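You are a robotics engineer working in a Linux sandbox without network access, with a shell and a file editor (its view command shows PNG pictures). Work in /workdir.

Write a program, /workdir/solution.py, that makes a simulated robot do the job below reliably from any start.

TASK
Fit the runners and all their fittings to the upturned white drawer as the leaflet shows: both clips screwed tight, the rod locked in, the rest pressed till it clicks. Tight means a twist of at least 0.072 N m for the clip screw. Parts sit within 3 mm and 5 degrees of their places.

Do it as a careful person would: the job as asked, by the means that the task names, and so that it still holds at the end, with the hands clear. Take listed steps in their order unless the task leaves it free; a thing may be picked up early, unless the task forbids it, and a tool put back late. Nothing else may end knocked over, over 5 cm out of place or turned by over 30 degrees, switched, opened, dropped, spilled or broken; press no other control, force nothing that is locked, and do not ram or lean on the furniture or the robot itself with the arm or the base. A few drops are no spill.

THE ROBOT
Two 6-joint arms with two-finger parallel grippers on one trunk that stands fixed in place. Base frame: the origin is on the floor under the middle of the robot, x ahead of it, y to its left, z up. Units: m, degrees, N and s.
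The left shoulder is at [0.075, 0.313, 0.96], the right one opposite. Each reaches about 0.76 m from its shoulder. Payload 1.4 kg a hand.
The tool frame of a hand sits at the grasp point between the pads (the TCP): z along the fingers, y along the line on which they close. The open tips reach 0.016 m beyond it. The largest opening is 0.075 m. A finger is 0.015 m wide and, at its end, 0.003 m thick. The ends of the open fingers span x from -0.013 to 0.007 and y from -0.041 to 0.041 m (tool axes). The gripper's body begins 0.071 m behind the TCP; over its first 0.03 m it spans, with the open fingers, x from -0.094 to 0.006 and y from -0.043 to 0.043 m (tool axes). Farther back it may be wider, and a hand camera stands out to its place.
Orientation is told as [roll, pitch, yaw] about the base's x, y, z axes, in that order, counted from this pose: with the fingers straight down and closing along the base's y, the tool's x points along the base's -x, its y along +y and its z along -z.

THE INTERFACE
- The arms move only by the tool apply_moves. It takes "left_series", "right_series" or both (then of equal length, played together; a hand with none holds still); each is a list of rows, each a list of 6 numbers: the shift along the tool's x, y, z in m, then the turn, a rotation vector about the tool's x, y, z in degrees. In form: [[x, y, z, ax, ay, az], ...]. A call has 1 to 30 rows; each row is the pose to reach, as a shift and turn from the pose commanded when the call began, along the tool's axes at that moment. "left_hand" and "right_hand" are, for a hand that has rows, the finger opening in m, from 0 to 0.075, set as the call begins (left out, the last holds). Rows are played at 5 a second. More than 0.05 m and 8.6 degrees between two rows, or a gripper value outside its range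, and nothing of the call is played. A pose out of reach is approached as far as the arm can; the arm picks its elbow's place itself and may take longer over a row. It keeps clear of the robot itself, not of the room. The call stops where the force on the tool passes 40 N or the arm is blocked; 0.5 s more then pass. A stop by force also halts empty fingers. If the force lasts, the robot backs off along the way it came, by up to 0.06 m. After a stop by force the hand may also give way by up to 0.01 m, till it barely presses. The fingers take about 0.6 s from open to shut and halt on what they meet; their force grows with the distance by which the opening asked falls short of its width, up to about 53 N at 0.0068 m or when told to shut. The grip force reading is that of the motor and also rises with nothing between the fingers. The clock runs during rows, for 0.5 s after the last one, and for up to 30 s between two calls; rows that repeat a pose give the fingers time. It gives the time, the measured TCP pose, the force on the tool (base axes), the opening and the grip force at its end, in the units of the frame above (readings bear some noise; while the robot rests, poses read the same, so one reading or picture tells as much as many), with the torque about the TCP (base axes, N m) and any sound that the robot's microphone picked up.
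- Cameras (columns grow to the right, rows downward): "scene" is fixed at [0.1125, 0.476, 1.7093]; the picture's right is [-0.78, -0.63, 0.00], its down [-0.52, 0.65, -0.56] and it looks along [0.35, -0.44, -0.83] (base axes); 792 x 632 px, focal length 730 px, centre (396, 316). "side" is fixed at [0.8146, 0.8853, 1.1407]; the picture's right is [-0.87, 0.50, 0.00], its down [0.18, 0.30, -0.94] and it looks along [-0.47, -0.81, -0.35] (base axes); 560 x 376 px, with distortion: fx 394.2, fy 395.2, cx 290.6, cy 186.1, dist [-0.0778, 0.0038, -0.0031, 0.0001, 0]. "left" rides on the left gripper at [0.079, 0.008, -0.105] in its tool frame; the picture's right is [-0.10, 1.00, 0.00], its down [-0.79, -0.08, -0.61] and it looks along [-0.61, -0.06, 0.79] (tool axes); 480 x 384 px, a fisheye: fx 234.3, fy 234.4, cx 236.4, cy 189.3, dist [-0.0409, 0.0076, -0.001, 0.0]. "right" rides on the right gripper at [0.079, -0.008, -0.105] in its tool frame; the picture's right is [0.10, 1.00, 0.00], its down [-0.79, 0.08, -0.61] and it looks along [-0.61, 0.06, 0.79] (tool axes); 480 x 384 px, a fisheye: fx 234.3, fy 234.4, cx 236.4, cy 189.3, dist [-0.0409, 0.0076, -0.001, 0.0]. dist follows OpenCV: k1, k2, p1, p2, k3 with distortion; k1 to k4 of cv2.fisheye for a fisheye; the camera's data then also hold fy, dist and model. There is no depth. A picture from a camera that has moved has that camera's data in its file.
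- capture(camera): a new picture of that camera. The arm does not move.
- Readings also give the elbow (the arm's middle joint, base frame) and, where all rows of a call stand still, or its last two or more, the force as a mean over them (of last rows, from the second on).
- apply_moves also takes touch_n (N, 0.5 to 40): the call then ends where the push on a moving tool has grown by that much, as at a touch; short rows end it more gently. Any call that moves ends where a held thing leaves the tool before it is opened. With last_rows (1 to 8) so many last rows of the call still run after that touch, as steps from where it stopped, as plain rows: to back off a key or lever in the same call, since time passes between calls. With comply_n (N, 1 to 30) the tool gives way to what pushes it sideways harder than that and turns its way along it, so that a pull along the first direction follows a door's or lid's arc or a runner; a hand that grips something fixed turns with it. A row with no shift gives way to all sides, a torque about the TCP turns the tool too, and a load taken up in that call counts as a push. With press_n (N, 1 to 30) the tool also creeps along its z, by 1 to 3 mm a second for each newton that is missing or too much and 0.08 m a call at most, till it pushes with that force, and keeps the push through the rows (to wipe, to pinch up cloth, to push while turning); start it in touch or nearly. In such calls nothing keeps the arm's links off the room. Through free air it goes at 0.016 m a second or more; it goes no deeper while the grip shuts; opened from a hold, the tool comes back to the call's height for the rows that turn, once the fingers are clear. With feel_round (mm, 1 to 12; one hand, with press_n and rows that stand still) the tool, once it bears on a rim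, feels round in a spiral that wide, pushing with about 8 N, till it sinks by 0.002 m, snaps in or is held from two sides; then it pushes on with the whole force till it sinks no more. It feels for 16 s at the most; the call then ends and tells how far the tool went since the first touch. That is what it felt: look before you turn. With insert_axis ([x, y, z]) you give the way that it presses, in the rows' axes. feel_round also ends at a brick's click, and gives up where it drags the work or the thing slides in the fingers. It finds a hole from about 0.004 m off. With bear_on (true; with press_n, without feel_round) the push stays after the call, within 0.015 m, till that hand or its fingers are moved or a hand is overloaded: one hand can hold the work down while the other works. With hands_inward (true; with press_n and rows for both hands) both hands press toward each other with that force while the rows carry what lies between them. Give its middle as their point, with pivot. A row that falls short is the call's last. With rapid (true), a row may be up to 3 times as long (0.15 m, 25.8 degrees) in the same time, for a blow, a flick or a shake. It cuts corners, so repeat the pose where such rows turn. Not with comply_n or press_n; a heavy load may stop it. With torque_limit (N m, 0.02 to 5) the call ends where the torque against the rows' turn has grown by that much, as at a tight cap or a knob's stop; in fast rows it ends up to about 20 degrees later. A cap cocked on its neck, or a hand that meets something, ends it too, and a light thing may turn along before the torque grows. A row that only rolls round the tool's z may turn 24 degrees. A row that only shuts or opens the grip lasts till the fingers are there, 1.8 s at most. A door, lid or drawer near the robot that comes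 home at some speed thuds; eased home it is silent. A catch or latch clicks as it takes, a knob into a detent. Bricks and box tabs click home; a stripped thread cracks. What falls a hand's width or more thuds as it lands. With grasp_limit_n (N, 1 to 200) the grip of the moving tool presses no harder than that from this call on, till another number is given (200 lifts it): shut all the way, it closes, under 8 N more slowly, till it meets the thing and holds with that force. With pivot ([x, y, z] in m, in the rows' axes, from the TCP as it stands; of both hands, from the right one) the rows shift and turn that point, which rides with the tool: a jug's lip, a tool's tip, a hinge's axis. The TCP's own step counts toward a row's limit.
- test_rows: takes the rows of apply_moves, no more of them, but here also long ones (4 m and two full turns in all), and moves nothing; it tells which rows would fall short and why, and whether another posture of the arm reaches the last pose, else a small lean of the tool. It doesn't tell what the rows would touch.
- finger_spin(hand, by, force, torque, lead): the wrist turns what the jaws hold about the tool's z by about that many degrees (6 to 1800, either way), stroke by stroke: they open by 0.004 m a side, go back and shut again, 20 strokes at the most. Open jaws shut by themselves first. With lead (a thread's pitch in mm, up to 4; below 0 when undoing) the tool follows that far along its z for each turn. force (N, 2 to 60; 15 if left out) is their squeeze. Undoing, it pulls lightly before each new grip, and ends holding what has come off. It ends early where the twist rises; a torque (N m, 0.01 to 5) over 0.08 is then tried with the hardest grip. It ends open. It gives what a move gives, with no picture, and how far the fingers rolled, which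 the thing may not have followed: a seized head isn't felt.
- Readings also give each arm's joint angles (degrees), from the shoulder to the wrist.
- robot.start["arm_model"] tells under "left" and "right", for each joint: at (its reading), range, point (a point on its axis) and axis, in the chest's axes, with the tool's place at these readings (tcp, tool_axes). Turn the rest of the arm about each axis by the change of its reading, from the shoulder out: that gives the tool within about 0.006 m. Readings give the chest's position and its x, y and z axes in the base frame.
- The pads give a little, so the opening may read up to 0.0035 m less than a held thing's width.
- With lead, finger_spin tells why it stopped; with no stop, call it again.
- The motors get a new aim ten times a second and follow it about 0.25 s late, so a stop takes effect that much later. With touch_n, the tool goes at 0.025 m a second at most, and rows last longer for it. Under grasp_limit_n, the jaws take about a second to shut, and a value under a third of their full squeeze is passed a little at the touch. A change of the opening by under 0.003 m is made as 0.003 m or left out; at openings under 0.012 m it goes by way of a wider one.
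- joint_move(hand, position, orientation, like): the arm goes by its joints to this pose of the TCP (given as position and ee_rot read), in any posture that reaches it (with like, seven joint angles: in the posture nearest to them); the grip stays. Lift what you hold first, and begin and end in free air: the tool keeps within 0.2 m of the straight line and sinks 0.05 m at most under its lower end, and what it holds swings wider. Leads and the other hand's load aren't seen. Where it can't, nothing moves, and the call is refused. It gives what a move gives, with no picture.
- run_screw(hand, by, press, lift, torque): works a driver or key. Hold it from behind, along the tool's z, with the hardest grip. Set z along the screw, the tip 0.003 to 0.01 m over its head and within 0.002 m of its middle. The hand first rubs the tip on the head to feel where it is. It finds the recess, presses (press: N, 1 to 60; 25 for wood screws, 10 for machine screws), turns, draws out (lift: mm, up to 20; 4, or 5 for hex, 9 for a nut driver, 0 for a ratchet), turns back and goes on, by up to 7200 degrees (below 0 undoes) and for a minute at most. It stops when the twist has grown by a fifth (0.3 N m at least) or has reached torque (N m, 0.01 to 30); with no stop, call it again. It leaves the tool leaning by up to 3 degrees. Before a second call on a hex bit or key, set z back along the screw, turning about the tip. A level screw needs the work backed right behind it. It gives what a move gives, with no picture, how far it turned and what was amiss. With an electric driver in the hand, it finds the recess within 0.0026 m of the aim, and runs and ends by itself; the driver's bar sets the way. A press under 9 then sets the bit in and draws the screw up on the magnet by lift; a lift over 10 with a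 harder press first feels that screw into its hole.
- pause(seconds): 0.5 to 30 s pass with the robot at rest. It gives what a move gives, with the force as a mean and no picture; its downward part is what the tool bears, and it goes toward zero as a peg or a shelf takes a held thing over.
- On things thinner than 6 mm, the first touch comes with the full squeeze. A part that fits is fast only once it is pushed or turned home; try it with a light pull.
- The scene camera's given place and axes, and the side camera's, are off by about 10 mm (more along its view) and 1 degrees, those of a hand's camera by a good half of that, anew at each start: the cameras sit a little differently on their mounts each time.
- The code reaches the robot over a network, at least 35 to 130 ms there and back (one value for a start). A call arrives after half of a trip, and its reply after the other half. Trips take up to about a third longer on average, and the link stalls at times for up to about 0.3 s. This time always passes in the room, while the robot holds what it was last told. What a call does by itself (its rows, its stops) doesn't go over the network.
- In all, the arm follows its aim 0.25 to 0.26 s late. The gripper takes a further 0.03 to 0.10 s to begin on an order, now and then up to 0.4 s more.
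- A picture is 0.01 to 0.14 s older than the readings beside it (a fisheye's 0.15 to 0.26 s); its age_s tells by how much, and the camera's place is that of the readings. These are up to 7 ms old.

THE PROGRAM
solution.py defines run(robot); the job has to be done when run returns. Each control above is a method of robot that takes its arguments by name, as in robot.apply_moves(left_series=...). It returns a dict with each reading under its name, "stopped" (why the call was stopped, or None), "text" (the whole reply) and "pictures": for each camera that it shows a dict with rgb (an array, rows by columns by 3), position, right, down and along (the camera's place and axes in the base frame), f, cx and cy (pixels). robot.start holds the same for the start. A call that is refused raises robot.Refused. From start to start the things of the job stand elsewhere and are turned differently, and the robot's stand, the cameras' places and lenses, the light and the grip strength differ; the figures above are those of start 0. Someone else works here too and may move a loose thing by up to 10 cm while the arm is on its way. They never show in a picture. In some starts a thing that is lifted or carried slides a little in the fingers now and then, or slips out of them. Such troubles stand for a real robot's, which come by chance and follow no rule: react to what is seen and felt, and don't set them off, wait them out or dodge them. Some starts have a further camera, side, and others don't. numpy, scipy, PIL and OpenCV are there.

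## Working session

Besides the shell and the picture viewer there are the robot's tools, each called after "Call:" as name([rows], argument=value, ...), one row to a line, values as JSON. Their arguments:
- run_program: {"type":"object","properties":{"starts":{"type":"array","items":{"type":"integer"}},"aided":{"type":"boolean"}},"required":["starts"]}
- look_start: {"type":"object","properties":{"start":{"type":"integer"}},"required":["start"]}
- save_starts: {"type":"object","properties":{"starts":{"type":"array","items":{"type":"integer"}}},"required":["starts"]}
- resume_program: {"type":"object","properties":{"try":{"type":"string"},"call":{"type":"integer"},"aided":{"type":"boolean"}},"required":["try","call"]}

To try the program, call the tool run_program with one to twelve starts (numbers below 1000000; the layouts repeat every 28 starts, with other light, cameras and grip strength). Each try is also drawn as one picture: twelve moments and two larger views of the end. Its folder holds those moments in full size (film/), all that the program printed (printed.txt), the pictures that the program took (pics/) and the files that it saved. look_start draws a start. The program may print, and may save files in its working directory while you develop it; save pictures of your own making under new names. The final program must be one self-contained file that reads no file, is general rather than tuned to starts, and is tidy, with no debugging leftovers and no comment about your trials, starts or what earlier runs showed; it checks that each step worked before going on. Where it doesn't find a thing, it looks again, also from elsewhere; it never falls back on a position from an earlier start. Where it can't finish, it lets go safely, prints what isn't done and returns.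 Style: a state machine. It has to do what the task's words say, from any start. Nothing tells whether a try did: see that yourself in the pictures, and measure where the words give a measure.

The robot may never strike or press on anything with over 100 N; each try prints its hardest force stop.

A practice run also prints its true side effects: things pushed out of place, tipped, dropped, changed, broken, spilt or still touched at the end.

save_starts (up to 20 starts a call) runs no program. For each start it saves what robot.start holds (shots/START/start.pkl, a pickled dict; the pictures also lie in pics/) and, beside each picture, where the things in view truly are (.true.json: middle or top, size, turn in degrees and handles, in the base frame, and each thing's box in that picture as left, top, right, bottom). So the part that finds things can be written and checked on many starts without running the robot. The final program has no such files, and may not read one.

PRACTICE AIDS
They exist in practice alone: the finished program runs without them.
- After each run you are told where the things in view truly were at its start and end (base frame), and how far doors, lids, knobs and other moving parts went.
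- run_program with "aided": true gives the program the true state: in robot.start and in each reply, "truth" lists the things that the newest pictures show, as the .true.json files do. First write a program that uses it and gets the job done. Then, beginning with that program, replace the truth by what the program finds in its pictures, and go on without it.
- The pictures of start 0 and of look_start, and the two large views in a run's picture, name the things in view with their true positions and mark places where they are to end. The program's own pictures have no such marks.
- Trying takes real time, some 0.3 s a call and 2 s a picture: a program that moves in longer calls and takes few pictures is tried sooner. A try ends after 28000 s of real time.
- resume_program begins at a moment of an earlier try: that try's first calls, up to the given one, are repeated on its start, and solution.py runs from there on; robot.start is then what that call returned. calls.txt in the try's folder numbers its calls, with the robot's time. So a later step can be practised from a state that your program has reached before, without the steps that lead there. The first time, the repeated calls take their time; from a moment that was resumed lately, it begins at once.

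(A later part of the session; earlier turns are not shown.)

```bash
cd /workdir; cat src/j_job.py
```

```text
# ---------------------------------------------------------------- the job

STEPS = (('clip',), ('screw',), ('lever', 'wheel'), ('runner',), ('damper', 'buffer'), ('bearing',), ('rod',), ('lock',))
SURVEY = ((-0.15, 0.38), (0.06, 0.44), (0.19, 0.33), (0.195, 0.13), (-0.185, 0.19))
WIDER_SURVEY = ((-0.06, 0.06), (0.06, 0.08), (-0.02, 0.2), (-0.08, 0.52), (0.13, 0.52), (0.24, 0.22), (0.22, 0.0), (-0.17, 0.03))
ENTRIES = {'clip': vec(5, 0, 0) * MM, 'runner': vec(4, -4, 0) * MM}
PUSHES = {'clip': (10,), 'runner': (16, 22, 26, 30, 34), 'rod': (6,), 'screw': ()}
MOST_TRIES, MOST_DABS, MOST_HOOKS, MOST_DRAGS = 20, 14, 8, 10
OTHER = {'left': 'right', 'right': 'left'}
TIGHT, ROLL_SPRING, ROUND_HEAD, OFF_HEAD = 0.072, 7.5, 0.0175, 0.013


class Trouble(Exception):
    """A move didn't go as planned."""


def must(done):
    if not done:
        raise Trouble


def raised(T, height, way=EZ):
    return shifted(T, height * way)


class Holes:
    """Where the holes may truly be, from where they are thought to be; they are less sure along the line of sight."""

    PLACES = np.array([[x, y, 0] for x in range(-20, 21) for y in range(-20, 21)]) * 0.25 * MM

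    def __init__(self, along, spread):
        miss = np.hypot(self.PLACES @ along / 0.001, self.PLACES @ np.cross(EZ, along) / 0.00065) / spread
        self.belief = np.exp(-0.5 * miss ** 2) + 0.12 * np.exp(-0.5 * (miss / 2.2) ** 2)

    def rule_out(self, place):
        self.belief *= 1 - 0.85 * np.exp(-0.5 * ((self.PLACES - place)[:, :2] ** 2).sum(1) / 0.0006 ** 2)

    def likeliest(self):
        return self.PLACES[cv2.GaussianBlur(self.belief.reshape(41, 41), (0, 0), 2.5).argmax()]


class Job:
    """The state machine. Each state is a method that returns the next one, or None when there is no more to do."""

    def __init__(self, robot, scene, board):
        self.robot, self.scene = robot, scene
        self.arms = {hand: Arm(robot, hand, board) for hand in SIGN}
        self.arm = self.arms['left']
        self.order = [p for i, kinds in enumerate(STEPS) for hand in ('left', 'right', 'right', 'left')[2 * (i % 2):][:2]
                      for kind in kinds for p in scene.parts if (p.kind.name, p.hand) == (kind, hand)]
        self.unsurveyed = ['right', 'left']
        self.part = self.grip = self.held = self.target = self.shift = self.stroke = self.after = None
        self.drags, self.dragged, self.parking, self.restoring = 0, 0.0, False, False
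        self.width, self.seen, self.rounds, self.sure, self.pressed_before = 0.0, 0.0, 0, False, False
        for hand, arm in self.arms.items():
            arm.find_mount(robot.start['pictures'][hand])

    # ------------------------------------------------------------ moving and looking

    def space(self, without=None):
        return Space(self.scene, without)

    def load(self):
        return None if self.held is None else self.part.body(self.held)

    def use(self, hand):
        if self.arm.hand != hand:
            self.go(self.arm.rest, WIDEST)
            self.arm = self.arms[hand]

    def go(self, goal, opening=None, space=None):
        arm, load = self.arm, self.load()
        arm.opening = arm.opening if opening is None else max(opening, arm.opening)
        points = None if load is None else apply(load.T, load.shape.points[::3])
        stops, fault = route(arm, space or self.space(), goal, points)
        note('go', len(stops), fault)
        if not arm.glide(stops, opening):
            arm.shunned.append(goal)
            raise Trouble
        if arm.adrift:
            must(arm.anchor(arm.calibration.true(goal)))

    def way_up(self, T):
        return approach(T) if self.held is None else EZ

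    def hover(self, T, opening=None, lowest=0.012):
        """Goes to a free place above the tool pose T; gives the heights that lead down from there."""
        arm, load, way, space = self.arm, self.load(), self.way_up(T), self.space()
        heights = lowest + np.arange(6) * 0.007
        p = T[:3, 3] + np.outer(heights, way)
        R = np.repeat(T[None, :3, :3], len(p), 0)
        q, room = arm.calibration.joints_many(R, p)
        levels = space.clearance(arm.hand, R, p, q, arm.width if opening is None else opening, TRAVEL + 1)
        if load is not None:
            levels = np.minimum(levels, space.levels(apply(load.T, load.shape.points[::3]) @ R[0].T + p[:, None], 0, TRAVEL + 1))
        height = heights[np.argmax(levels - 0.01 * np.arange(len(p)) + 9 * np.minimum(room - 0.3, 0))]
        self.go(arm.joints_for(raised(T, height, way)), opening, space)
        return np.r_[height, np.linspace(height, 0, 2 + int(height / 0.007))[:-1]]

    def look(self):
        part = self.part if self.part is not None and self.part.state != 'slot' else None
        expected = self.arm.pose()
        view = look(self.arm, self.scene, part, self.load())
        note_view(self, view, expected)
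        return view

    def look_at(self, point, distance, others=()):
        q = viewpoint(self.arm, self.space(), point, distance, [v.T[:3, 3] for v in others])
        if q is None:
            return []
        self.go(q, WIDEST)
        return [self.look()]

    def rise(self, height, opening=None):
        """Draws the hand straight up, shaking it so that it doesn't drag."""
        arm, T, height = self.arm, self.arm.pose(), max(height, 0.028 * self.arm.adrift)
        poses = [raised(T, h, self.way_up(T)) for h in np.r_[0.002, 0.005, np.linspace(0.009, height, 1 + int(height / 0.009))]]
        poses = [P for P, room in zip(poses, arm.calibration.joints_many(*stack(poses))[1]) if room > -1] or poses[:1]
        arm.play(arm.through(poses) + [arm.aim(arm.joints_for(poses[-1]))], opening)
        if arm.adrift:
            must(arm.anchor(poses[-1]))

    def reach(self, T, by=(), close=0.0012, **options):
        """Settles at T again and again until the fingertips are that close to it; gives the distance that is left."""
        arm = self.arm
        must(arm.settle(T, by, **options))
        first = arm.miss(T)
        arm.adapt(T, 0.15 * (norm(first) < 0.005))
        bias = arm.bias
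        try:
            for turn_number in range(7):
                miss, slack = arm.miss(T), close * (1 + 0.1 * turn_number)
                if max(abs(miss[2]), norm(miss[:2])) < slack or turn_number > 2 and miss[2] > 0.006:
                    break
                arm.adapt(T, 0.25)
                must(arm.settle(T) if abs(miss[2]) > slack else arm.trim(T))
        finally:
            arm.bias = bias
        note('reach', turn_number, first * 1e3, arm.miss(T) * 1e3, np.degrees(arm.bias) * 10)
        return norm(arm.miss(T))

    def refit(self, view, T, prior):
        """The score and the pose with which the part in hand or at rest fits a view near the pose T."""
        part, scene = self.part, self.scene
        body = part.body(T)
        fit = Fit([view], [body], scene.landmarks(part) + scene.surroundings(part), body.centre(), prior, None, (5, 3.5, 2.5, 1.5), 300)
        return fit.score * (fit.count > 8), fit.M @ T

    def shows(self, view, T):
        """The share of the part that shows its colour where it would at the pose T; about a half if the view can't tell."""
        body = self.part.body(T)
        drawn, shown = Patch(view, self.scene, self.part, body.centre(), body.shape.radius).cover(body)
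        note('cover', drawn, shown)
        return 0.55 if drawn < 40 else shown / drawn

    def lose(self, place):
        self.part.state, self.part.hint, self.held, self.arm.burden = 'lost', place, None, 0.0
        return self.choose

    # ------------------------------------------------------------ finding the parts

    def survey(self):
        """Looks over one side of the board for parts that have left their slots."""
        hand, self.part = self.unsurveyed.pop(0), None
        parts = [p for p in self.scene.parts if p.hand == hand]
        self.arm = self.arms[hand]
        must(self.arm.glide([solve(hand, pose(DOWN, (0.28, 0.41 * SIGN[hand], 0.97)))]))
        views = [self.look()] + self.tour(SURVEY)
        for part in parts:
            drawn, shown = self.in_slot(part, views)
            part.state = 'lost' if shown < 0.25 * drawn else 'slot'
        note('missing', [p.name for p in self.scene.parts if p.state == 'lost'])
        self.identify(views, parts)
        self.go(self.arm.rest, WIDEST)
        return self.choose

    def in_slot(self, part, views):
        """In how many pixels the part should show if it were in its slot, and in how many it does."""
        body = part.body(part.slot)
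        return sum((Patch(v, self.scene, part, body.centre(), part.shape.radius).cover(body) for v in views), vec(0, 0))

    def tour(self, places):
        points = [vec(x, y * self.arm.side, 0) for x, y in places]
        space = self.space()
        return [v for point in points for v in self.look_at(point + (space.height(point) + 0.008) * EZ, 0.23)]

    def identify(self, views, parts):
        """Takes a closer look at whatever the views show that could be one of these parts, while any is lost."""
        spots = [(spot, k) for k, view in enumerate(views) for spot in spots_in(view, self.scene)]
        backing = [len({j for other, j in spots if other.family == spot.family and norm(other.place - spot.place) < 0.018})
                   for spot, _ in spots]
        spots = list(zip([spot for spot, _ in spots], backing))
        for _ in range(3 + 2 * sum(p.state == 'lost' for p in parts)):
            ranked = [(spot.unlike(p) - 2.0 * min(n, 3), spot) for spot, n in spots for p in parts if p.state == 'lost']
            unlike, spot = min(ranked, key=lambda r: r[0], default=(math.inf, None))
            if unlike > 5:
                return
            found = self.inspect(spot.place, [p for p in parts if p.state == 'lost' and spot.unlike(p) < 14])
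            note('spot', spot.place * 1e3, round(unlike, 1), found and found.name)
            points = spot.place[None] if found is None else apply(found.T, found.shape.points)
            spots = [(s, n) for s, n in spots if s.family != spot.family or np.linalg.norm(points - s.place, axis=1).min() > 0.012]

    def inspect(self, place, parts, views=()):
        """Looks at a place from several sides until it is clear which of the parts lies there, and how; gives that part."""
        views, best = list(views), None
        for count in range(2, 5):
            while len(views) < count:
                more = self.look_at(place, 0.15, views)
                if not more:
                    break
                views += more
            if not views:
                return None
            space = self.space()
            sightings = sorted((Sighting(p, views, self.scene, space, place) for p in parts), key=lambda s: -s.score)
            if best is not None and sightings[0].score < best.score - 0.12:
                continue
            best = sightings[0]
            lead = min([best.lead] + [best.score - s.score for s in sightings[1:]])
            note('sighting', [(s.part.name, round(s.score, 2)) for s in sightings], round(lead, 2), best.T is not None and told_off(self, best.part, best.T))
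            if best.score < 0.25 or best.score < 0.4 and count > 2 or best.score > 0.6 and lead > 0.05 or len(views) < count:
                break
            place = best.part.body(best.T).centre()
        if best.score < 0.45:
            return None
        best.part.T, best.part.state, best.part.hint = best.T, 'loose', None
        return best.part

    def find(self):
        """Looks for a lost part: where it was last, then all over its side, then on the other side.
        One that was let go in its seat and lies nowhere near is first felt for there."""
        part, hint = self.part, self.part.hint
        part.tries, part.hint = part.tries + 1, None
        if hint is not None:
            self.use('left' if hint[1] + 0.1 * self.arm.side > 0 else 'right')
            views = []
            for distance in (0.2, 0.25):
                if part.state == 'lost':
                    views += self.look_at(hint, distance, views)
                    self.search(views, [part])
            if part.state == 'lost':
                self.inspect(hint, [part])
        if part.presumed is not None and (part.state == 'lost' or part.apart(part.T, part.presumed) < 0.005):
            part.T, part.state, part.presumed = part.presumed, 'set', None
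        for hand, places in ((part.hand, SURVEY), (part.hand, WIDER_SURVEY), (OTHER[part.hand], SURVEY + WIDER_SURVEY)):
            if part.state == 'lost':
                self.use(hand)
                self.search(self.tour(places), [p for p in self.scene.parts if p.hand == part.hand])
        part.tries += 3 * (part.state == 'lost')
        return self.choose

    def search(self, views, parts):
        for part in parts:
            if part.state == 'lost' and not part.touched:
                drawn, shown = self.in_slot(part, views)
                if drawn > 50 and shown > 0.55 * drawn:
                    part.T, part.state = part.slot, 'slot'
        self.identify(views, parts)

    # ------------------------------------------------------------ taking and carrying

    def choose(self):
        """Picks what to do next. A part that has just been lost is looked for first."""
        part, self.parking = next((p for p in self.order if p.state != 'home'), None), False
        if self.unsurveyed:
            return self.survey
        if part is None or part.tries > MOST_TRIES:
            return self.restore
        self.part = next((p for p in self.order if p.state == 'lost' and p.hint is not None), part)
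        note_part(self)
        if self.part.state == 'lost':
            return self.find
        return self.tighten if part.state == 'set' and part.kind.name == 'screw' else self.take

    def best_take(self, part):
        """The best way to take the part, with the hand on its side or, if that does badly, with the other."""
        space = self.space(part)
        plan = Plan(self.arms[part.hand], part, space)
        take = plan.take(part.failed)
        if part.state == 'loose' and (take is None or take.strain > 3.5):
            take = cheapest([take, Plan(self.arms[OTHER[part.hand]], part, space, plan).take(part.failed)])
        return take

    def take(self):
        part = self.part
        self.grip = self.best_take(part)
        note_take(self, self.grip)
        awkward = part.state == 'loose' and (self.grip is None or self.grip.strain + len(part.failed) > 4.2)
        remedy = self.remedy() if awkward else None
        part.tries += remedy is None
        return remedy or (self.grasp if self.grip else self.lose(part.body().centre()))

    def confirm(self, view):
        """The part's pose from a close view, or None if it isn't where it was; a pose that was found twice is trusted."""
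        part = self.part
        if part.state == 'loose':
            prior = stiffness((0.0015, 0.0015, 0.0012), (1.5, 1.5, 4))
< truncated lines 300-507 >
...   self.tour(((0.0, 0.33), (0.0, 0.17), (0.08, 0.25)))
        M = guessed @ inv(arm.calibration.base)
        M = pose(turn(EZ, math.degrees(math.atan2(M[1, 0], M[0, 0]))), M[:3, 3] * vec(1, 1, 0))
        self.scene.follow(M)
        self.arms[OTHER[arm.hand]].calibration.follow(M, 0.0)
        note_board(self, M)
        return self.choose

    def draw(self):
        """Draws a part nearer along the table, with the shut fingertips."""
        part, middle, poses = self.part, self.part.body().centre(), self.stroke
        self.use('left' if middle[1] > 0 else 'right')
        part.hooked += 1
        note('hook', len(poses), att(poses[0]), (apply(poses[0], TIP * EZ) - middle) * 1e3)
        arm, start = self.arm, poses[0]
        heights = self.hover(start, 0.0, 0.02)
        self.look()
        self.reach(raised(start, heights[0], approach(start)), close=0.002)
        self.lose(middle + 0.7 * (poses[-1] - start)[:3, 3])
        part.failed = []
        must(arm.play(arm.through([raised(start, h, approach(start)) for h in heights] + poses[:1] + poses + poses[-2:-4:-1])))
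        note('hooked', arm.miss(poses[-3]) * 1e3, told(self, part, part.hint))
        self.rise(0.035)
        return self.choose

    def restore(self):
        """Slides the board back to where it stood."""
        self.drags, self.restoring = self.drags * self.restoring, True
        for hand in sorted(SIGN, key=lambda hand: -abs(self.scene.displaced(hand))):
            away = self.scene.displaced(hand)
            state = self.sliding(hand, np.clip(-away, -0.07, 0.07)) if abs(away) > 0.02 else None
            if state is not None:
                return state
        return None

    # ------------------------------------------------------------ fitting

    def at(self, height, aside=0.0):
        """The tool's pose for the held part this high over its seat."""
        return shifted(self.target, height * EZ + aside) @ inv(self.held)

    def offset(self):
        """Where the held part's pegs are, from where they are to be."""
        return apply(self.arm.pose() @ self.held, self.part.pegs) - apply(self.target, self.part.pegs)

    def push(self, steps, aside=0.0, rest=1):
        """Pushes the held part straight down, shaking; each step is a height and a force."""
        arm, point = self.arm, apply(self.target, self.part.pegs) + aside
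        path = [arm.pushing(self.at(height, aside), -force * EZ, point) for height, force in steps]
        return arm.play(arm.shaken(path, 1.15 * (-1.0) ** np.arange(len(path))) + path[-1:] * rest)

    def insert(self):
        """Dabs the pegs where their holes most likely are, until they sink in."""
        part, arm, depth = self.part, self.arm, self.part.kind.depth
        entry = ENTRIES.get(part.kind.name, 0 * EZ) * vec(1, part.side, 1)
        heights = self.hover(self.at(depth + 0.003, entry), lowest=0.006)
        self.holding()
        view = self.look()
        if not self.see_held(view) and self.rounds:
            self.sure = False
            return self.carry
        if len(heights) > 4:
            must(arm.settle(self.at(depth + 0.008, entry), [self.at(depth + 0.003 + h, entry) for h in heights[:-1]]))
            view, heights = self.look(), heights[-1:]
            self.see_held(view)
        holes = Holes(unit((apply(self.target, part.pegs) - view.T[:3, 3]) * vec(1, 1, 0) + 1e-6), 1 + 0.6 * self.rounds)
        drift, point = np.zeros(3), apply(self.target, part.pegs)
        for dab in range(MOST_DABS):
            aside = holes.likeliest() - drift
            swing = nudge(np.r_[0, 0, 0, 0, 0, (0, 1, 0, -1)[dab % 4] * (dab > 5) * 0.0007 / part.shape.radius], point)
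            way = [self.at(depth + 0.003 + h, aside + entry * min(h / 0.005, 1)) for h in heights]
            must(arm.land(swing @ self.at(depth, aside), point + aside, 2.5, way))
            if self.offset()[2] < depth - 0.0011 and norm(self.offset()[:2]) < 0.004:
                must(self.push([(self.offset()[2] - h * MM, f) for h, f in ((0.5, 3), (1, 4), (1.5, 4))], self.offset() * vec(1, 1, 0)))
            self.holding()
            offset = self.offset()
            note('dab', aside * 1e3, off(arm.pose() @ self.held, self.target), told(self, part, self.target[:3, 3]))
            if offset[2] < depth - 0.0026 and norm(offset[:2]) < 0.004:
                return self.press
            touching = abs(offset[2] - depth) < 0.0026
            if touching:
                heights, drift = (), drift + 0.35 * (np.clip(offset - aside, -0.004, 0.004) * vec(1, 1, 0) - drift)
                holes.rule_out(offset)
            if not touching or norm(offset[:2] - aside[:2]) > 0.005:
                arm.adrift |= norm(offset - aside - depth * EZ) > 0.005
                heights, drift, touching = (0.009, 0.009, 0.006, 0.003), drift * (not arm.adrift), False
                self.rise(0.012)
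            if dab % 4 == 1 or not touching:
                self.see_landed(touching)
        return self.withdraw

    def withdraw(self):
        """Lifts the held part off its seat for a new attempt; after two, the part is laid down and taken anew."""
        self.rise(0.02)
        self.rounds += 1
        self.sure, self.pressed_before = self.rounds < 2, False
        return self.carry

    def see_landed(self, touching):
        """Looks at the held part; the height at which it touches tells how far it is from the camera."""
        view = self.look()
        self.see_held(view)
        if touching:
            ray = unit(apply(view.tool, GRIP_POINT) - view.T[:3, 3])
            slide = np.clip(self.part.kind.depth - self.offset()[2], -0.002, 0.002) * ray * ray[2] / (ray[2] ** 2 + 0.15)
            self.held = inv(view.tool) @ shifted(view.tool @ self.held, 0.6 * slide)

    def press(self):
        """Pushes the part home in the grip until it clicks; it is let go only if it sits in its holes."""
        part, arm, name, force = self.part, self.arm, self.part.kind.name, 3.0
        if name in ('screw', 'rod'):
            must(self.push([(h, 2) for h in np.linspace(self.offset()[2], part.kind.stands, 6)] + [(part.kind.stands, 3)] * 2))
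        for goal in PUSHES.get(name, (17, 22, 27, 31)):
            if self.clicked():
                break
            height = np.clip(self.offset()[2], 0, part.kind.depth)
            done = self.push(zip(np.linspace(height, 0.5 * MM, 5), np.linspace(force, goal, 5)), rest=2)
            force = goal if done else 0.0
            note('push', goal, off(arm.pose() @ self.held, self.target), arm.force, arm.heard, told(self, part, self.target[:3, 3]))
            if not done:
                break
        if force > 3:
            self.push([(max(self.offset()[2], 0), f) for f in np.linspace(force, 4 if name == 'runner' else 1.5, 5)[1:]])
        self.holding()
        if not self.clicked():
            self.see_held(self.look())
            if norm(self.offset() - part.kind.stands * EZ) > 0.0045 or self.pressed_before and not self.is_fast():
                return self.withdraw
        return self.let_go

    def let_go(self):
        self.after = self.check
        self.release()
        return self.check

    def is_fast(self):
        """Tries the held part with a light pull; one that stays counts as having clicked."""
        height = self.offset()[2]
        self.push([(height + 0.002, -force) for force in (1, 3, 4.5, 4.5)])
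        fast = self.offset()[2] < height + 0.0035
        note('fast', fast, self.offset() * 1e3, self.arm.heard)
        if fast:
            self.push([(height, 0)] * 2)
            self.arm.heard.append('click')
        return fast

    def clicked(self):
        sounds = [s for s in self.arm.heard if s in ('snap', 'click', 'pop')]
        return bool(sounds) and sounds[-1] != 'pop'

    def check(self):
        """Looks whether the part that was let go sits in its place."""
        part, name, self.after = self.part, self.part.kind.name, None
        expected = raised(self.target, part.kind.stands)
        view = self.look()
        score, T = self.refit(view, expected, stiffness((0.0007, 0.0007, 0.0012), min(1.5, 0.06 / part.shape.radius)))
        note('check', round(score, 2), off(T, expected), self.arm.heard, told(self, part, self.target[:3, 3]))
        if self.clicked():
            part.T, part.state = self.target, 'home'
        elif score < 0.25 and not part.glints or part.apart(T, expected) > 0.0035 + 0.012 * part.shape.radius:
            part.presumed = expected
            return self.lose(part.body(expected).centre())
        elif name in ('clip', 'rod'):
            part.T, part.state = self.target, 'home'
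        else:
            part.T, part.state = raised(expected, MM * (name != 'screw')), 'set'
        return self.choose

    def strokes(self, space):
        """Tool poses at the screw's head, from the start to the end of the longest turn that the hand can make."""
        arm, best = self.arm, []
        for lean in (12, 6, 18, 0):
            R = np.array([turn(EZ, yaw) @ turn(EY, -lean) @ DOWN for yaw in range(220, -221, -10)])
            p = self.part.seat[:3, 3] + 0.0012 * EZ + math.sin(math.radians(lean)) * 0.003 * EZ - R @ vec(0.002 + lean / 12e3, 0, TIP)
            q, room = arm.calibration.joints_many(R, p)
            first, on, last = (space.clearance(arm.hand, R, p + MM * EZ, q, width, 3) for width in (ROUND_HEAD, 0.009, OFF_HEAD))
            runs = [range(a, b + 1) for a in np.flatnonzero(first > 2) for b in np.flatnonzero(last > 2) if 0 < b - a < 21]
            runs = [run for run in runs if room[run].min() > 3 and on[run].min() > 1]
            run = max(runs, key=lambda run: len(run) + 0.1 * min(room[run].min(), 15), default=())
            if len(run) > len(best) + 1:
                best = [pose(R[i], p[i]) for i in run]
        return best

    def tighten(self):
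        """Turns the screw in by its head, stroke by stroke, until it resists with well over the twist asked."""
        self.use(self.part.hand)
        part, arm = self.part, self.arm
        part.tries += 1
        poses = self.strokes(self.space(part))
        note('strokes', len(poses), poses and between(poses[0][:3, 2], -EZ))
        must(len(poses) > 3)
        misses, back = 0, []
        for _ in range(520 // len(poses)):
            squeeze = 200 if part.turned > 2400 else 42
            gripped = free = self.grip_head(poses[0], squeeze, back)
            if gripped:
                path = arm.led([arm.joints_for(T) for T in poses[::-2][::-1]])
                free = arm.play(path + path[-1:], rapid=True, torque_limit=0.1 if part.turned > 1900 else 0.17)
                part.turned += (10 * len(poses) - 15) * free
            note('stroke', part.turned, free, arm.width, arm.squeeze, arm.miss(poses[-1]) * 1e3, told(self, part, part.seat[:3, 3]))
            misses = 0 if gripped else misses + 1
            if free and part.turned < 2600:
                over = [arm.joints_for(raised(T, 0.016)) for T in poses[::-2] + poses[:1]]
                must(arm.play([solve(arm.hand, arm.command)] * 2 + arm.led(over[:1]) * 2, OFF_HEAD))
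                back = arm.led(over)
                continue
            self.leave_head()
            if misses > 2:
                part.presumed = part.T
                return self.lose(part.seat[:3, 3])
            if gripped and self.twist(poses[len(poses) // 3], squeeze) > 1.25 * TIGHT:
                part.T, part.state = part.seat, 'home'
                return self.choose
            part.turned, back = part.turned + 60, []
        return self.choose

    def grip_head(self, T, squeeze, back=()):
        """Comes down on the screw's head and grips it; back is the rows that lead there from the last stroke."""
        arm = self.arm
        if not back:
            self.go(arm.joints_for(raised(T, 0.02)), ROUND_HEAD)
            self.look()
        if self.reach(T, [raised(T, h) for h in (0.014, 0.009, 0.005)], 0.0018, opening=ROUND_HEAD, first=back, rapid=True) > 0.0035:
            arm.adrift = True
            return False
        must(arm.hold(3, 0.0, grasp_limit_n=squeeze))
        return 0.006 < arm.width < 0.0105

    def leave_head(self):
        must(self.arm.hold(2, self.arm.opening or self.arm.width + 0.005))
        self.rise(0.02)

    def twist(self, T, squeeze):
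        """The twist with which the screw resists, told by the torque and by how much farther the wrist trails in the grip."""
        arm, head = self.arm, self.part.seat[:3, 3]

        def trail(start, degrees):
            poses = [nudge(np.r_[0, 0, 0, 0, 0, -math.radians(degrees + a)], head) @ start for a in (2, 4, 6, 6)]
            must(arm.play([arm.aim(arm.joints_for(P)) for P in poses]))
            return ROLL_SPRING * (solve(arm.hand, arm.command)[5] - arm.q[5]), arm.reply[arm.hand + '_moment'][2]

        self.go(arm.joints_for(raised(T, 0.02)))
        empty = [trail(raised(T, 0.02), a) for a in (0, 6)]
        gripping = [trail(T, a) for a in (0, 6, 12)] if self.grip_head(T, squeeze) else empty
        note('twist', np.array(empty).T * 100, np.array(gripping).T * 100, told(self, self.part, head))
        self.leave_head()
        return np.mean(gripping) - np.mean(empty)

    # ------------------------------------------------------------ ending

    def recover(self):
        """Gets clear after a move was stopped, and goes on with the part if it is still in the hand."""
        part, arm = self.part, self.arm
        place = apply(arm.pose(), GRIP_POINT)
        arm.hold(3)
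        if part is not None:
            part.tries += 1
        if self.held is not None and arm.width > 0.003:
            if self.clicked():
                return self.let_go
            self.rise(0.025)
            return self.carry
        if self.held is not None:
            self.lose(place * vec(1, 1, 0) + (self.space().height(place) + 0.006) * EZ)
        elif self.grip is not None and part is self.grip.plan.part:
            part.failed.append(self.grip.tool)
        if arm.width > 0.003:
            arm.hold(2, min(arm.width + 0.008, WIDEST))
        self.rise(0.03)
        return self.after or self.choose

    def finish(self):
        """Lays down what the hand still holds and takes the hand away."""
        if self.held is not None:
            self.sure = False
            self.carry()()
        self.go(self.arm.rest, WIDEST)


def run(robot):
    scene = Scene()
    board = find_board(robot.start['pictures'], scene)
    if board is None:
        print('Nothing is done: the board with the drawer was not found.')
        return
    job = Job(robot, scene, board)
    state, troubles = job.choose, 0
    while state is not None and troubles < 40:
        try:
            state = state()
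        except (Trouble, robot.Refused):
            state, troubles = job.recover, troubles + 1
    job.finish()
    left = [part.name for part in job.order if part.state != 'home']
    print('Not fitted: ' + ', '.join(left) if left else 'All parts are fitted.')
```

```bash
cd /workdir; sed -n 296,512p src/j_job.py
```

```text
        """The part's pose from a close view, or None if it isn't where it was; a pose that was found twice is trusted."""
        part = self.part
        if part.state == 'loose':
            prior = stiffness((0.0015, 0.0015, 0.0012), (1.5, 1.5, 4))
        else:
            prior = stiffness((0.01, 0.0004, 0.0004), 0.3) if part.kind.name == 'rod' else stiffness(0.0004, 0.7)
        score, T = self.refit(view, part.T, prior)
        shown = self.shows(view, T)
        note('hover', round(score, 2), round(shown, 2), off(T, part.T), told_off(self, part, T))
        if (score > 0.25 and shown > 0.4 or shown > 0.7) and part.apart(T, part.T) < 0.006:
            return T
        if (part.state != 'loose' or part.glints) and shown > 0.4 or part.doubted is not None and part.apart(part.doubted, part.T) < 0.004:
            return part.T
        part.doubted = part.T
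        return None

    def grasp(self):
        part, take = self.part, self.grip
        self.use(take.plan.arm.hand)
        arm, top = self.arm, apply(part.T, part.hull)[:, 2].max() - apply(take.tool, TIP * EZ)[2]
        heights = self.hover(take.tool, take.opening, min(max(top, 0.006), 0.022) + 0.007)
        T = self.confirm(self.look())
        if T is None:
            return self.lose(part.body().centre())
        M, part.T, part.doubted = T @ inv(part.T), T, None
        tool = M @ take.tool
        reached = self.reach(tool, [raised(tool, h, approach(tool)) for h in heights]) < 0.003
        if reached:
            must(arm.hold(4, 0.0, grasp_limit_n=200))
            note('shut', arm.width, take.width, arm.squeeze)
        if not reached or arm.width < 0.003:
            part.failed.append(take.tool)
            arm.adrift |= not reached
            must(arm.hold(3, take.opening))
            self.rise(heights[0])
            return self.choose if part.state != 'loose' and not reached else self.lose(part.body().centre())
        fitting = -0.0042 < arm.width - take.width < 0.001
        fixed, self.pressed_before = part.state != 'loose' and fitting, part.state == 'set' and part.kind.name not in ('clip', 'rod')
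        part.state, part.touched, part.presumed = 'held', True, None
        self.held, self.width = take.held, max(arm.width + MM, take.width * fitting)
        view = self.look()
        self.held, self.seen = self.squared(inv(view.tool) @ M @ take.lying, take.held), 0.0 if fixed else 1.0
        self.sure = (self.see_held(view, 1.0 + take.rough, True) or fixed or fitting and bool(part.failed)) and not take.rough
        part.failed += [] if self.sure or take.rough else [take.tool]
        arm.burden, arm.burden_at, arm.heard, self.rounds = part.kind.weight, apply(self.held, part.balance), [], 0
        if self.pressed_before:
            self.target = part.nearest(part.seat, view.tool @ self.held)
            return self.press
        self.rise(0.024 if part.kind.name in ('screw', 'rod') else 0.016)
        return self.carry

    @staticmethod
    def squared(held, planned):
        """The part's pose in the hand once the pads have turned and pushed it to lie flat between them."""
        axis, middle = planned[1, :3], apply(inv(planned), GRIP_POINT)
        swing = np.cross(held[:3, :3] @ axis, EY)
        held = nudge(np.r_[0, 0, 0, unit(swing) * math.asin(min(norm(swing), 1))], apply(held, middle)) @ held
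        return shifted(held, -apply(held, middle)[1] * EY)

    def see_held(self, view, doubt=1.0, resting=False):
        """Corrects the part's pose in the hand from a view; tells whether the view showed it convincingly."""
        part, tool = self.part, view.tool
        fixed, R, pivot = self.scene.landmarks(part) + self.scene.surroundings(part), tool[:3, :3], apply(tool, GRIP_POINT)
        body = part.body(tool @ self.held)
        prior = stiffness(vec(0.7 * doubt, 0.25, 0.7 * doubt) * MM, (0.6, 1.5 * doubt, 0.6), R)
        ray = unit(pivot - view.T[:3, 3])
        prior[:3, :3] += np.outer(EZ, EZ) / (0.35 * doubt * MM) ** 2 if resting else np.outer(ray, ray) / (0.12 * MM) ** 2
        best = Fit([view], [body], fixed, pivot, prior, None, (4, 2.5, 1.5), 300)
        first = best.score
        if best.score < min(0.75 * self.seen, 0.5) and (self.rounds or not part.glints):
            prior = stiffness((0.003, 0.0003, 0.003), (0.8, 20, 0.8), R)
            for swing in (0, -15, 15, -35, 35):
                turned_by = nudge(np.r_[0, 0, 0, R[:, 1] * math.radians(swing)], pivot)
                for start in best_swings(view, [body.moved(turned_by)], fixed, 12, keep=1 + (swing == 0)):
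                    shift = (apply(start, pivot) - pivot) @ R * vec(1, 0, 1) @ R.T
                    fit = Fit([view], [body], fixed, pivot, prior, shifted(turned_by, shift), (5, 3.5, 2.5, 1.5), 300)
                    if fit.score > max(best.score, first + 0.12, 0.42) and fit.count > 15:
                        best = fit
        note('held', round(first, 2), round(best.score, 2), best.count, off(inv(tool) @ best.M @ body.T, self.held), told_off(self, part, best.M @ body.T))
        if best.score > 0.25 and best.count > 8:
            self.held = inv(tool) @ best.M @ body.T
        self.seen = max(best.score, 0.35)
        return best.score > 0.33 and best.count > 8 or part.glints

    def holding(self):
        must(self.arm.width > 0.003)

    def carry(self):
        self.holding()
        home = self.sure and not self.parking and self.part.tries <= MOST_TRIES
        self.target, home = self.grip.plan.leave(self.held, self.width, home)
        note_leave(self, (self.target, home))
        return self.insert if home else self.lay

    def lay(self):
        """Lays the held part down, to take it anew."""
        part, arm, space = self.part, self.arm, self.space()
        tool = self.target @ inv(self.held)
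        heights = self.hover(tool)
        self.holding()
        self.see_held(self.look())
        corners = apply(tool @ self.held, part.hull)
        tips = skin_at(tool[None, :3, :3], tool[None, :3, 3], self.width + 0.007)[0]
        points = np.vstack([corners, tips])
        clear = points[:, 2] - space.height(points)
        tool = raised(tool, -clear.min())
        must(arm.land(tool, points[clear.argmin()], 0.5, [raised(tool, h) for h in heights]))
        self.release()
        place = part.body().centre()
        note('laid', place * 1e3, told(self, part, place))
        return self.choose if self.inspect(place, [part]) else self.lose(place)

    def release(self):
        part, arm, T, space = self.part, self.arm, self.arm.pose(), self.space()
        gaps = np.minimum(self.width + 2 * vec(6, 3.5, 1.7) * MM, WIDEST)
        levels = space.clearance(arm.hand, *stack([raised(T, MM)] * 3), np.tile(arm.q, (3, 1)), gaps, 2)
        part.T, part.state, self.held, arm.burden = T @ self.held, 'loose', None, 0.0
        must(arm.hold(2, gaps[np.argmax(levels + vec(0, 0.1, 0.2) * (levels == 0))]))
        self.rise(0.028)

    # ------------------------------------------------------------ bringing a part into reach

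    def remedy(self):
        """The state that makes a part before or behind the board easier to take, or None."""
        part, corners = self.part, apply(self.part.T, self.part.hull)
        x, y, _ = part.body().centre()
        hand, behind, beside = 'left' if y > 0 else 'right', corners[:, 0].min() - 0.175, np.abs(corners[:, 1]).min() > 0.435
        if corners[:, 2].min() > 0.012 or abs(x) < 0.172:
            return None
        if x < 0:
            return None if beside else self.sliding(hand, min(0.03, 0.045 - self.scene.displaced(hand)))
        state = self.pulling(hand) if behind < 0.045 and not beside else None
        if state is None and part.hooked < MOST_HOOKS and (beside or behind > 0.022):
            length = 0.06 if beside else np.clip(behind - 0.018, 0.02, 0.06)
            self.stroke = hook(self.arms[hand], part, self.space(part), self.space(), length)
            state = self.draw if self.stroke else None
        if state is None and not beside and (self.grip is None or self.grip.strain + len(part.failed) > 6):
            return self.pulling(hand) or (self.pulling(OTHER[hand]) if abs(y) < 0.2 else None)
        return state

    def pulling(self, hand):
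        return self.sliding(hand, -np.clip(0.13 + self.scene.displaced(hand), 0, 0.055))

    def sliding(self, hand, distance):
        """The state that slides this hand's end of the board away by the distance, or by as much as it can; or None."""
        space = self.space()
        for share in (1, 0.7, 0.45):
            if abs(share * distance) > 0.012 and self.drags < MOST_DRAGS and handle(self.arms[hand], space, share * distance) is not None:
                self.shift = hand, share * distance
                return self.clear
        return None

    def clear(self):
        """Before the board is drawn nearer, finds every part and lays aside those that it could push off the table."""
        hand, distance = self.shift
        for self.part in [p for p in self.order if distance < 0 and p.state in ('lost', 'loose') and p.tries <= MOST_TRIES]:
            if self.part.state == 'lost':
                note_part(self)
                return self.find
            corners = apply(self.part.T, self.part.hull)
            pushed = apply(inv(self.scene.table.T) @ slide(hand, distance), self.part.body().centre())
            if corners[:, 2].min() < 0.012 and np.abs(corners[:, 1]).min() < 0.45 and pushed[0] < -0.15:
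                note_part(self)
                self.parking = True
                return self.take
        return self.drag

    def drag(self):
        """Slides one end of the board along the table; the hand bears some of its weight meanwhile."""
        hand, distance = self.shift
        self.use(hand)
        arm, way = self.arm, np.sign(distance) * self.scene.table.T[:3, 0]
        self.part, self.grip, self.drags = None, None, self.drags + 1
        tool, width = handle(arm, self.space(), distance), HANDLES[hand][2]
        must(tool is not None)
        note('drag', hand, distance, att(tool), tool[:3, 3] * 1e3)
        heights = self.hover(tool, width + 0.012, 0.02)
        self.look()
        self.reach(tool, [raised(tool, h) for h in heights], 0.0018)
        must(arm.hold(4, 0.0, grasp_limit_n=200) and abs(arm.width - width) < 0.005)
        start, pull, self.dragged, self.after = arm.pose(), 5.0, 0.0, self.relocate

        def bearing(force):
            T = slide(hand, min(self.dragged / distance, 1) * distance) @ start
            return arm.pushing(T, force, apply(T, GRIP_POINT))

        for _ in range(45):
            free = arm.play([bearing(DRAG_LIFT * EZ + pull * way)] * 2)
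            gain = (apply(arm.pose(), GRIP_POINT) - apply(start, GRIP_POINT))[0] - self.dragged
            self.dragged, pull = self.dragged + gain, pull + (gain * way[0] < 0.003)
            note('pull', pull, self.dragged * 1e3, arm.force, arm.width)
            arrived = self.dragged > max(distance - 0.009, 0.009) if distance > 0 else self.dragged < distance + 0.002
            if arrived or not free or pull > 20 or gain * way[0] < -0.005 or arm.width < width - 0.006:
                break
        if free:
            distance = self.dragged or distance
            arm.play([bearing(share * (DRAG_LIFT * EZ + 0.6 * pull * way)) for share in (0.8, 0.5, 0.2, 0, 0)])
        must(arm.hold(3, width + 0.012))
        self.rise(0.035)
        return self.relocate

    def relocate(self):
        """Finds where the board has got to. What lay loose by it may have moved, and is looked for anew."""
        arm, M, self.after = self.arm, slide(self.arm.hand, self.dragged), None
        for part in self.scene.parts:
            if part.state == 'loose' and apply(part.T, part.hull)[:, 2].min() < 0.011:
                part.state, part.hint, part.failed = 'lost', part.body().centre(), []
        self.scene.follow(M)
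        for each in self.arms.values():
            each.calibration.follow(M, 0.01)
        guessed = arm.calibration.base
        self.tour(((0.0, 0.33), (0.0, 0.17), (0.08, 0.25)))
        M = guessed @ inv(arm.calibration.base)
        M = pose(turn(EZ, math.degrees(math.atan2(M[1, 0], M[0, 0]))), M[:3, 3] * vec(1, 1, 0))
        self.scene.follow(M)
        self.arms[OTHER[arm.hand]].calibration.follow(M, 0.0)
        note_board(self, M)
```

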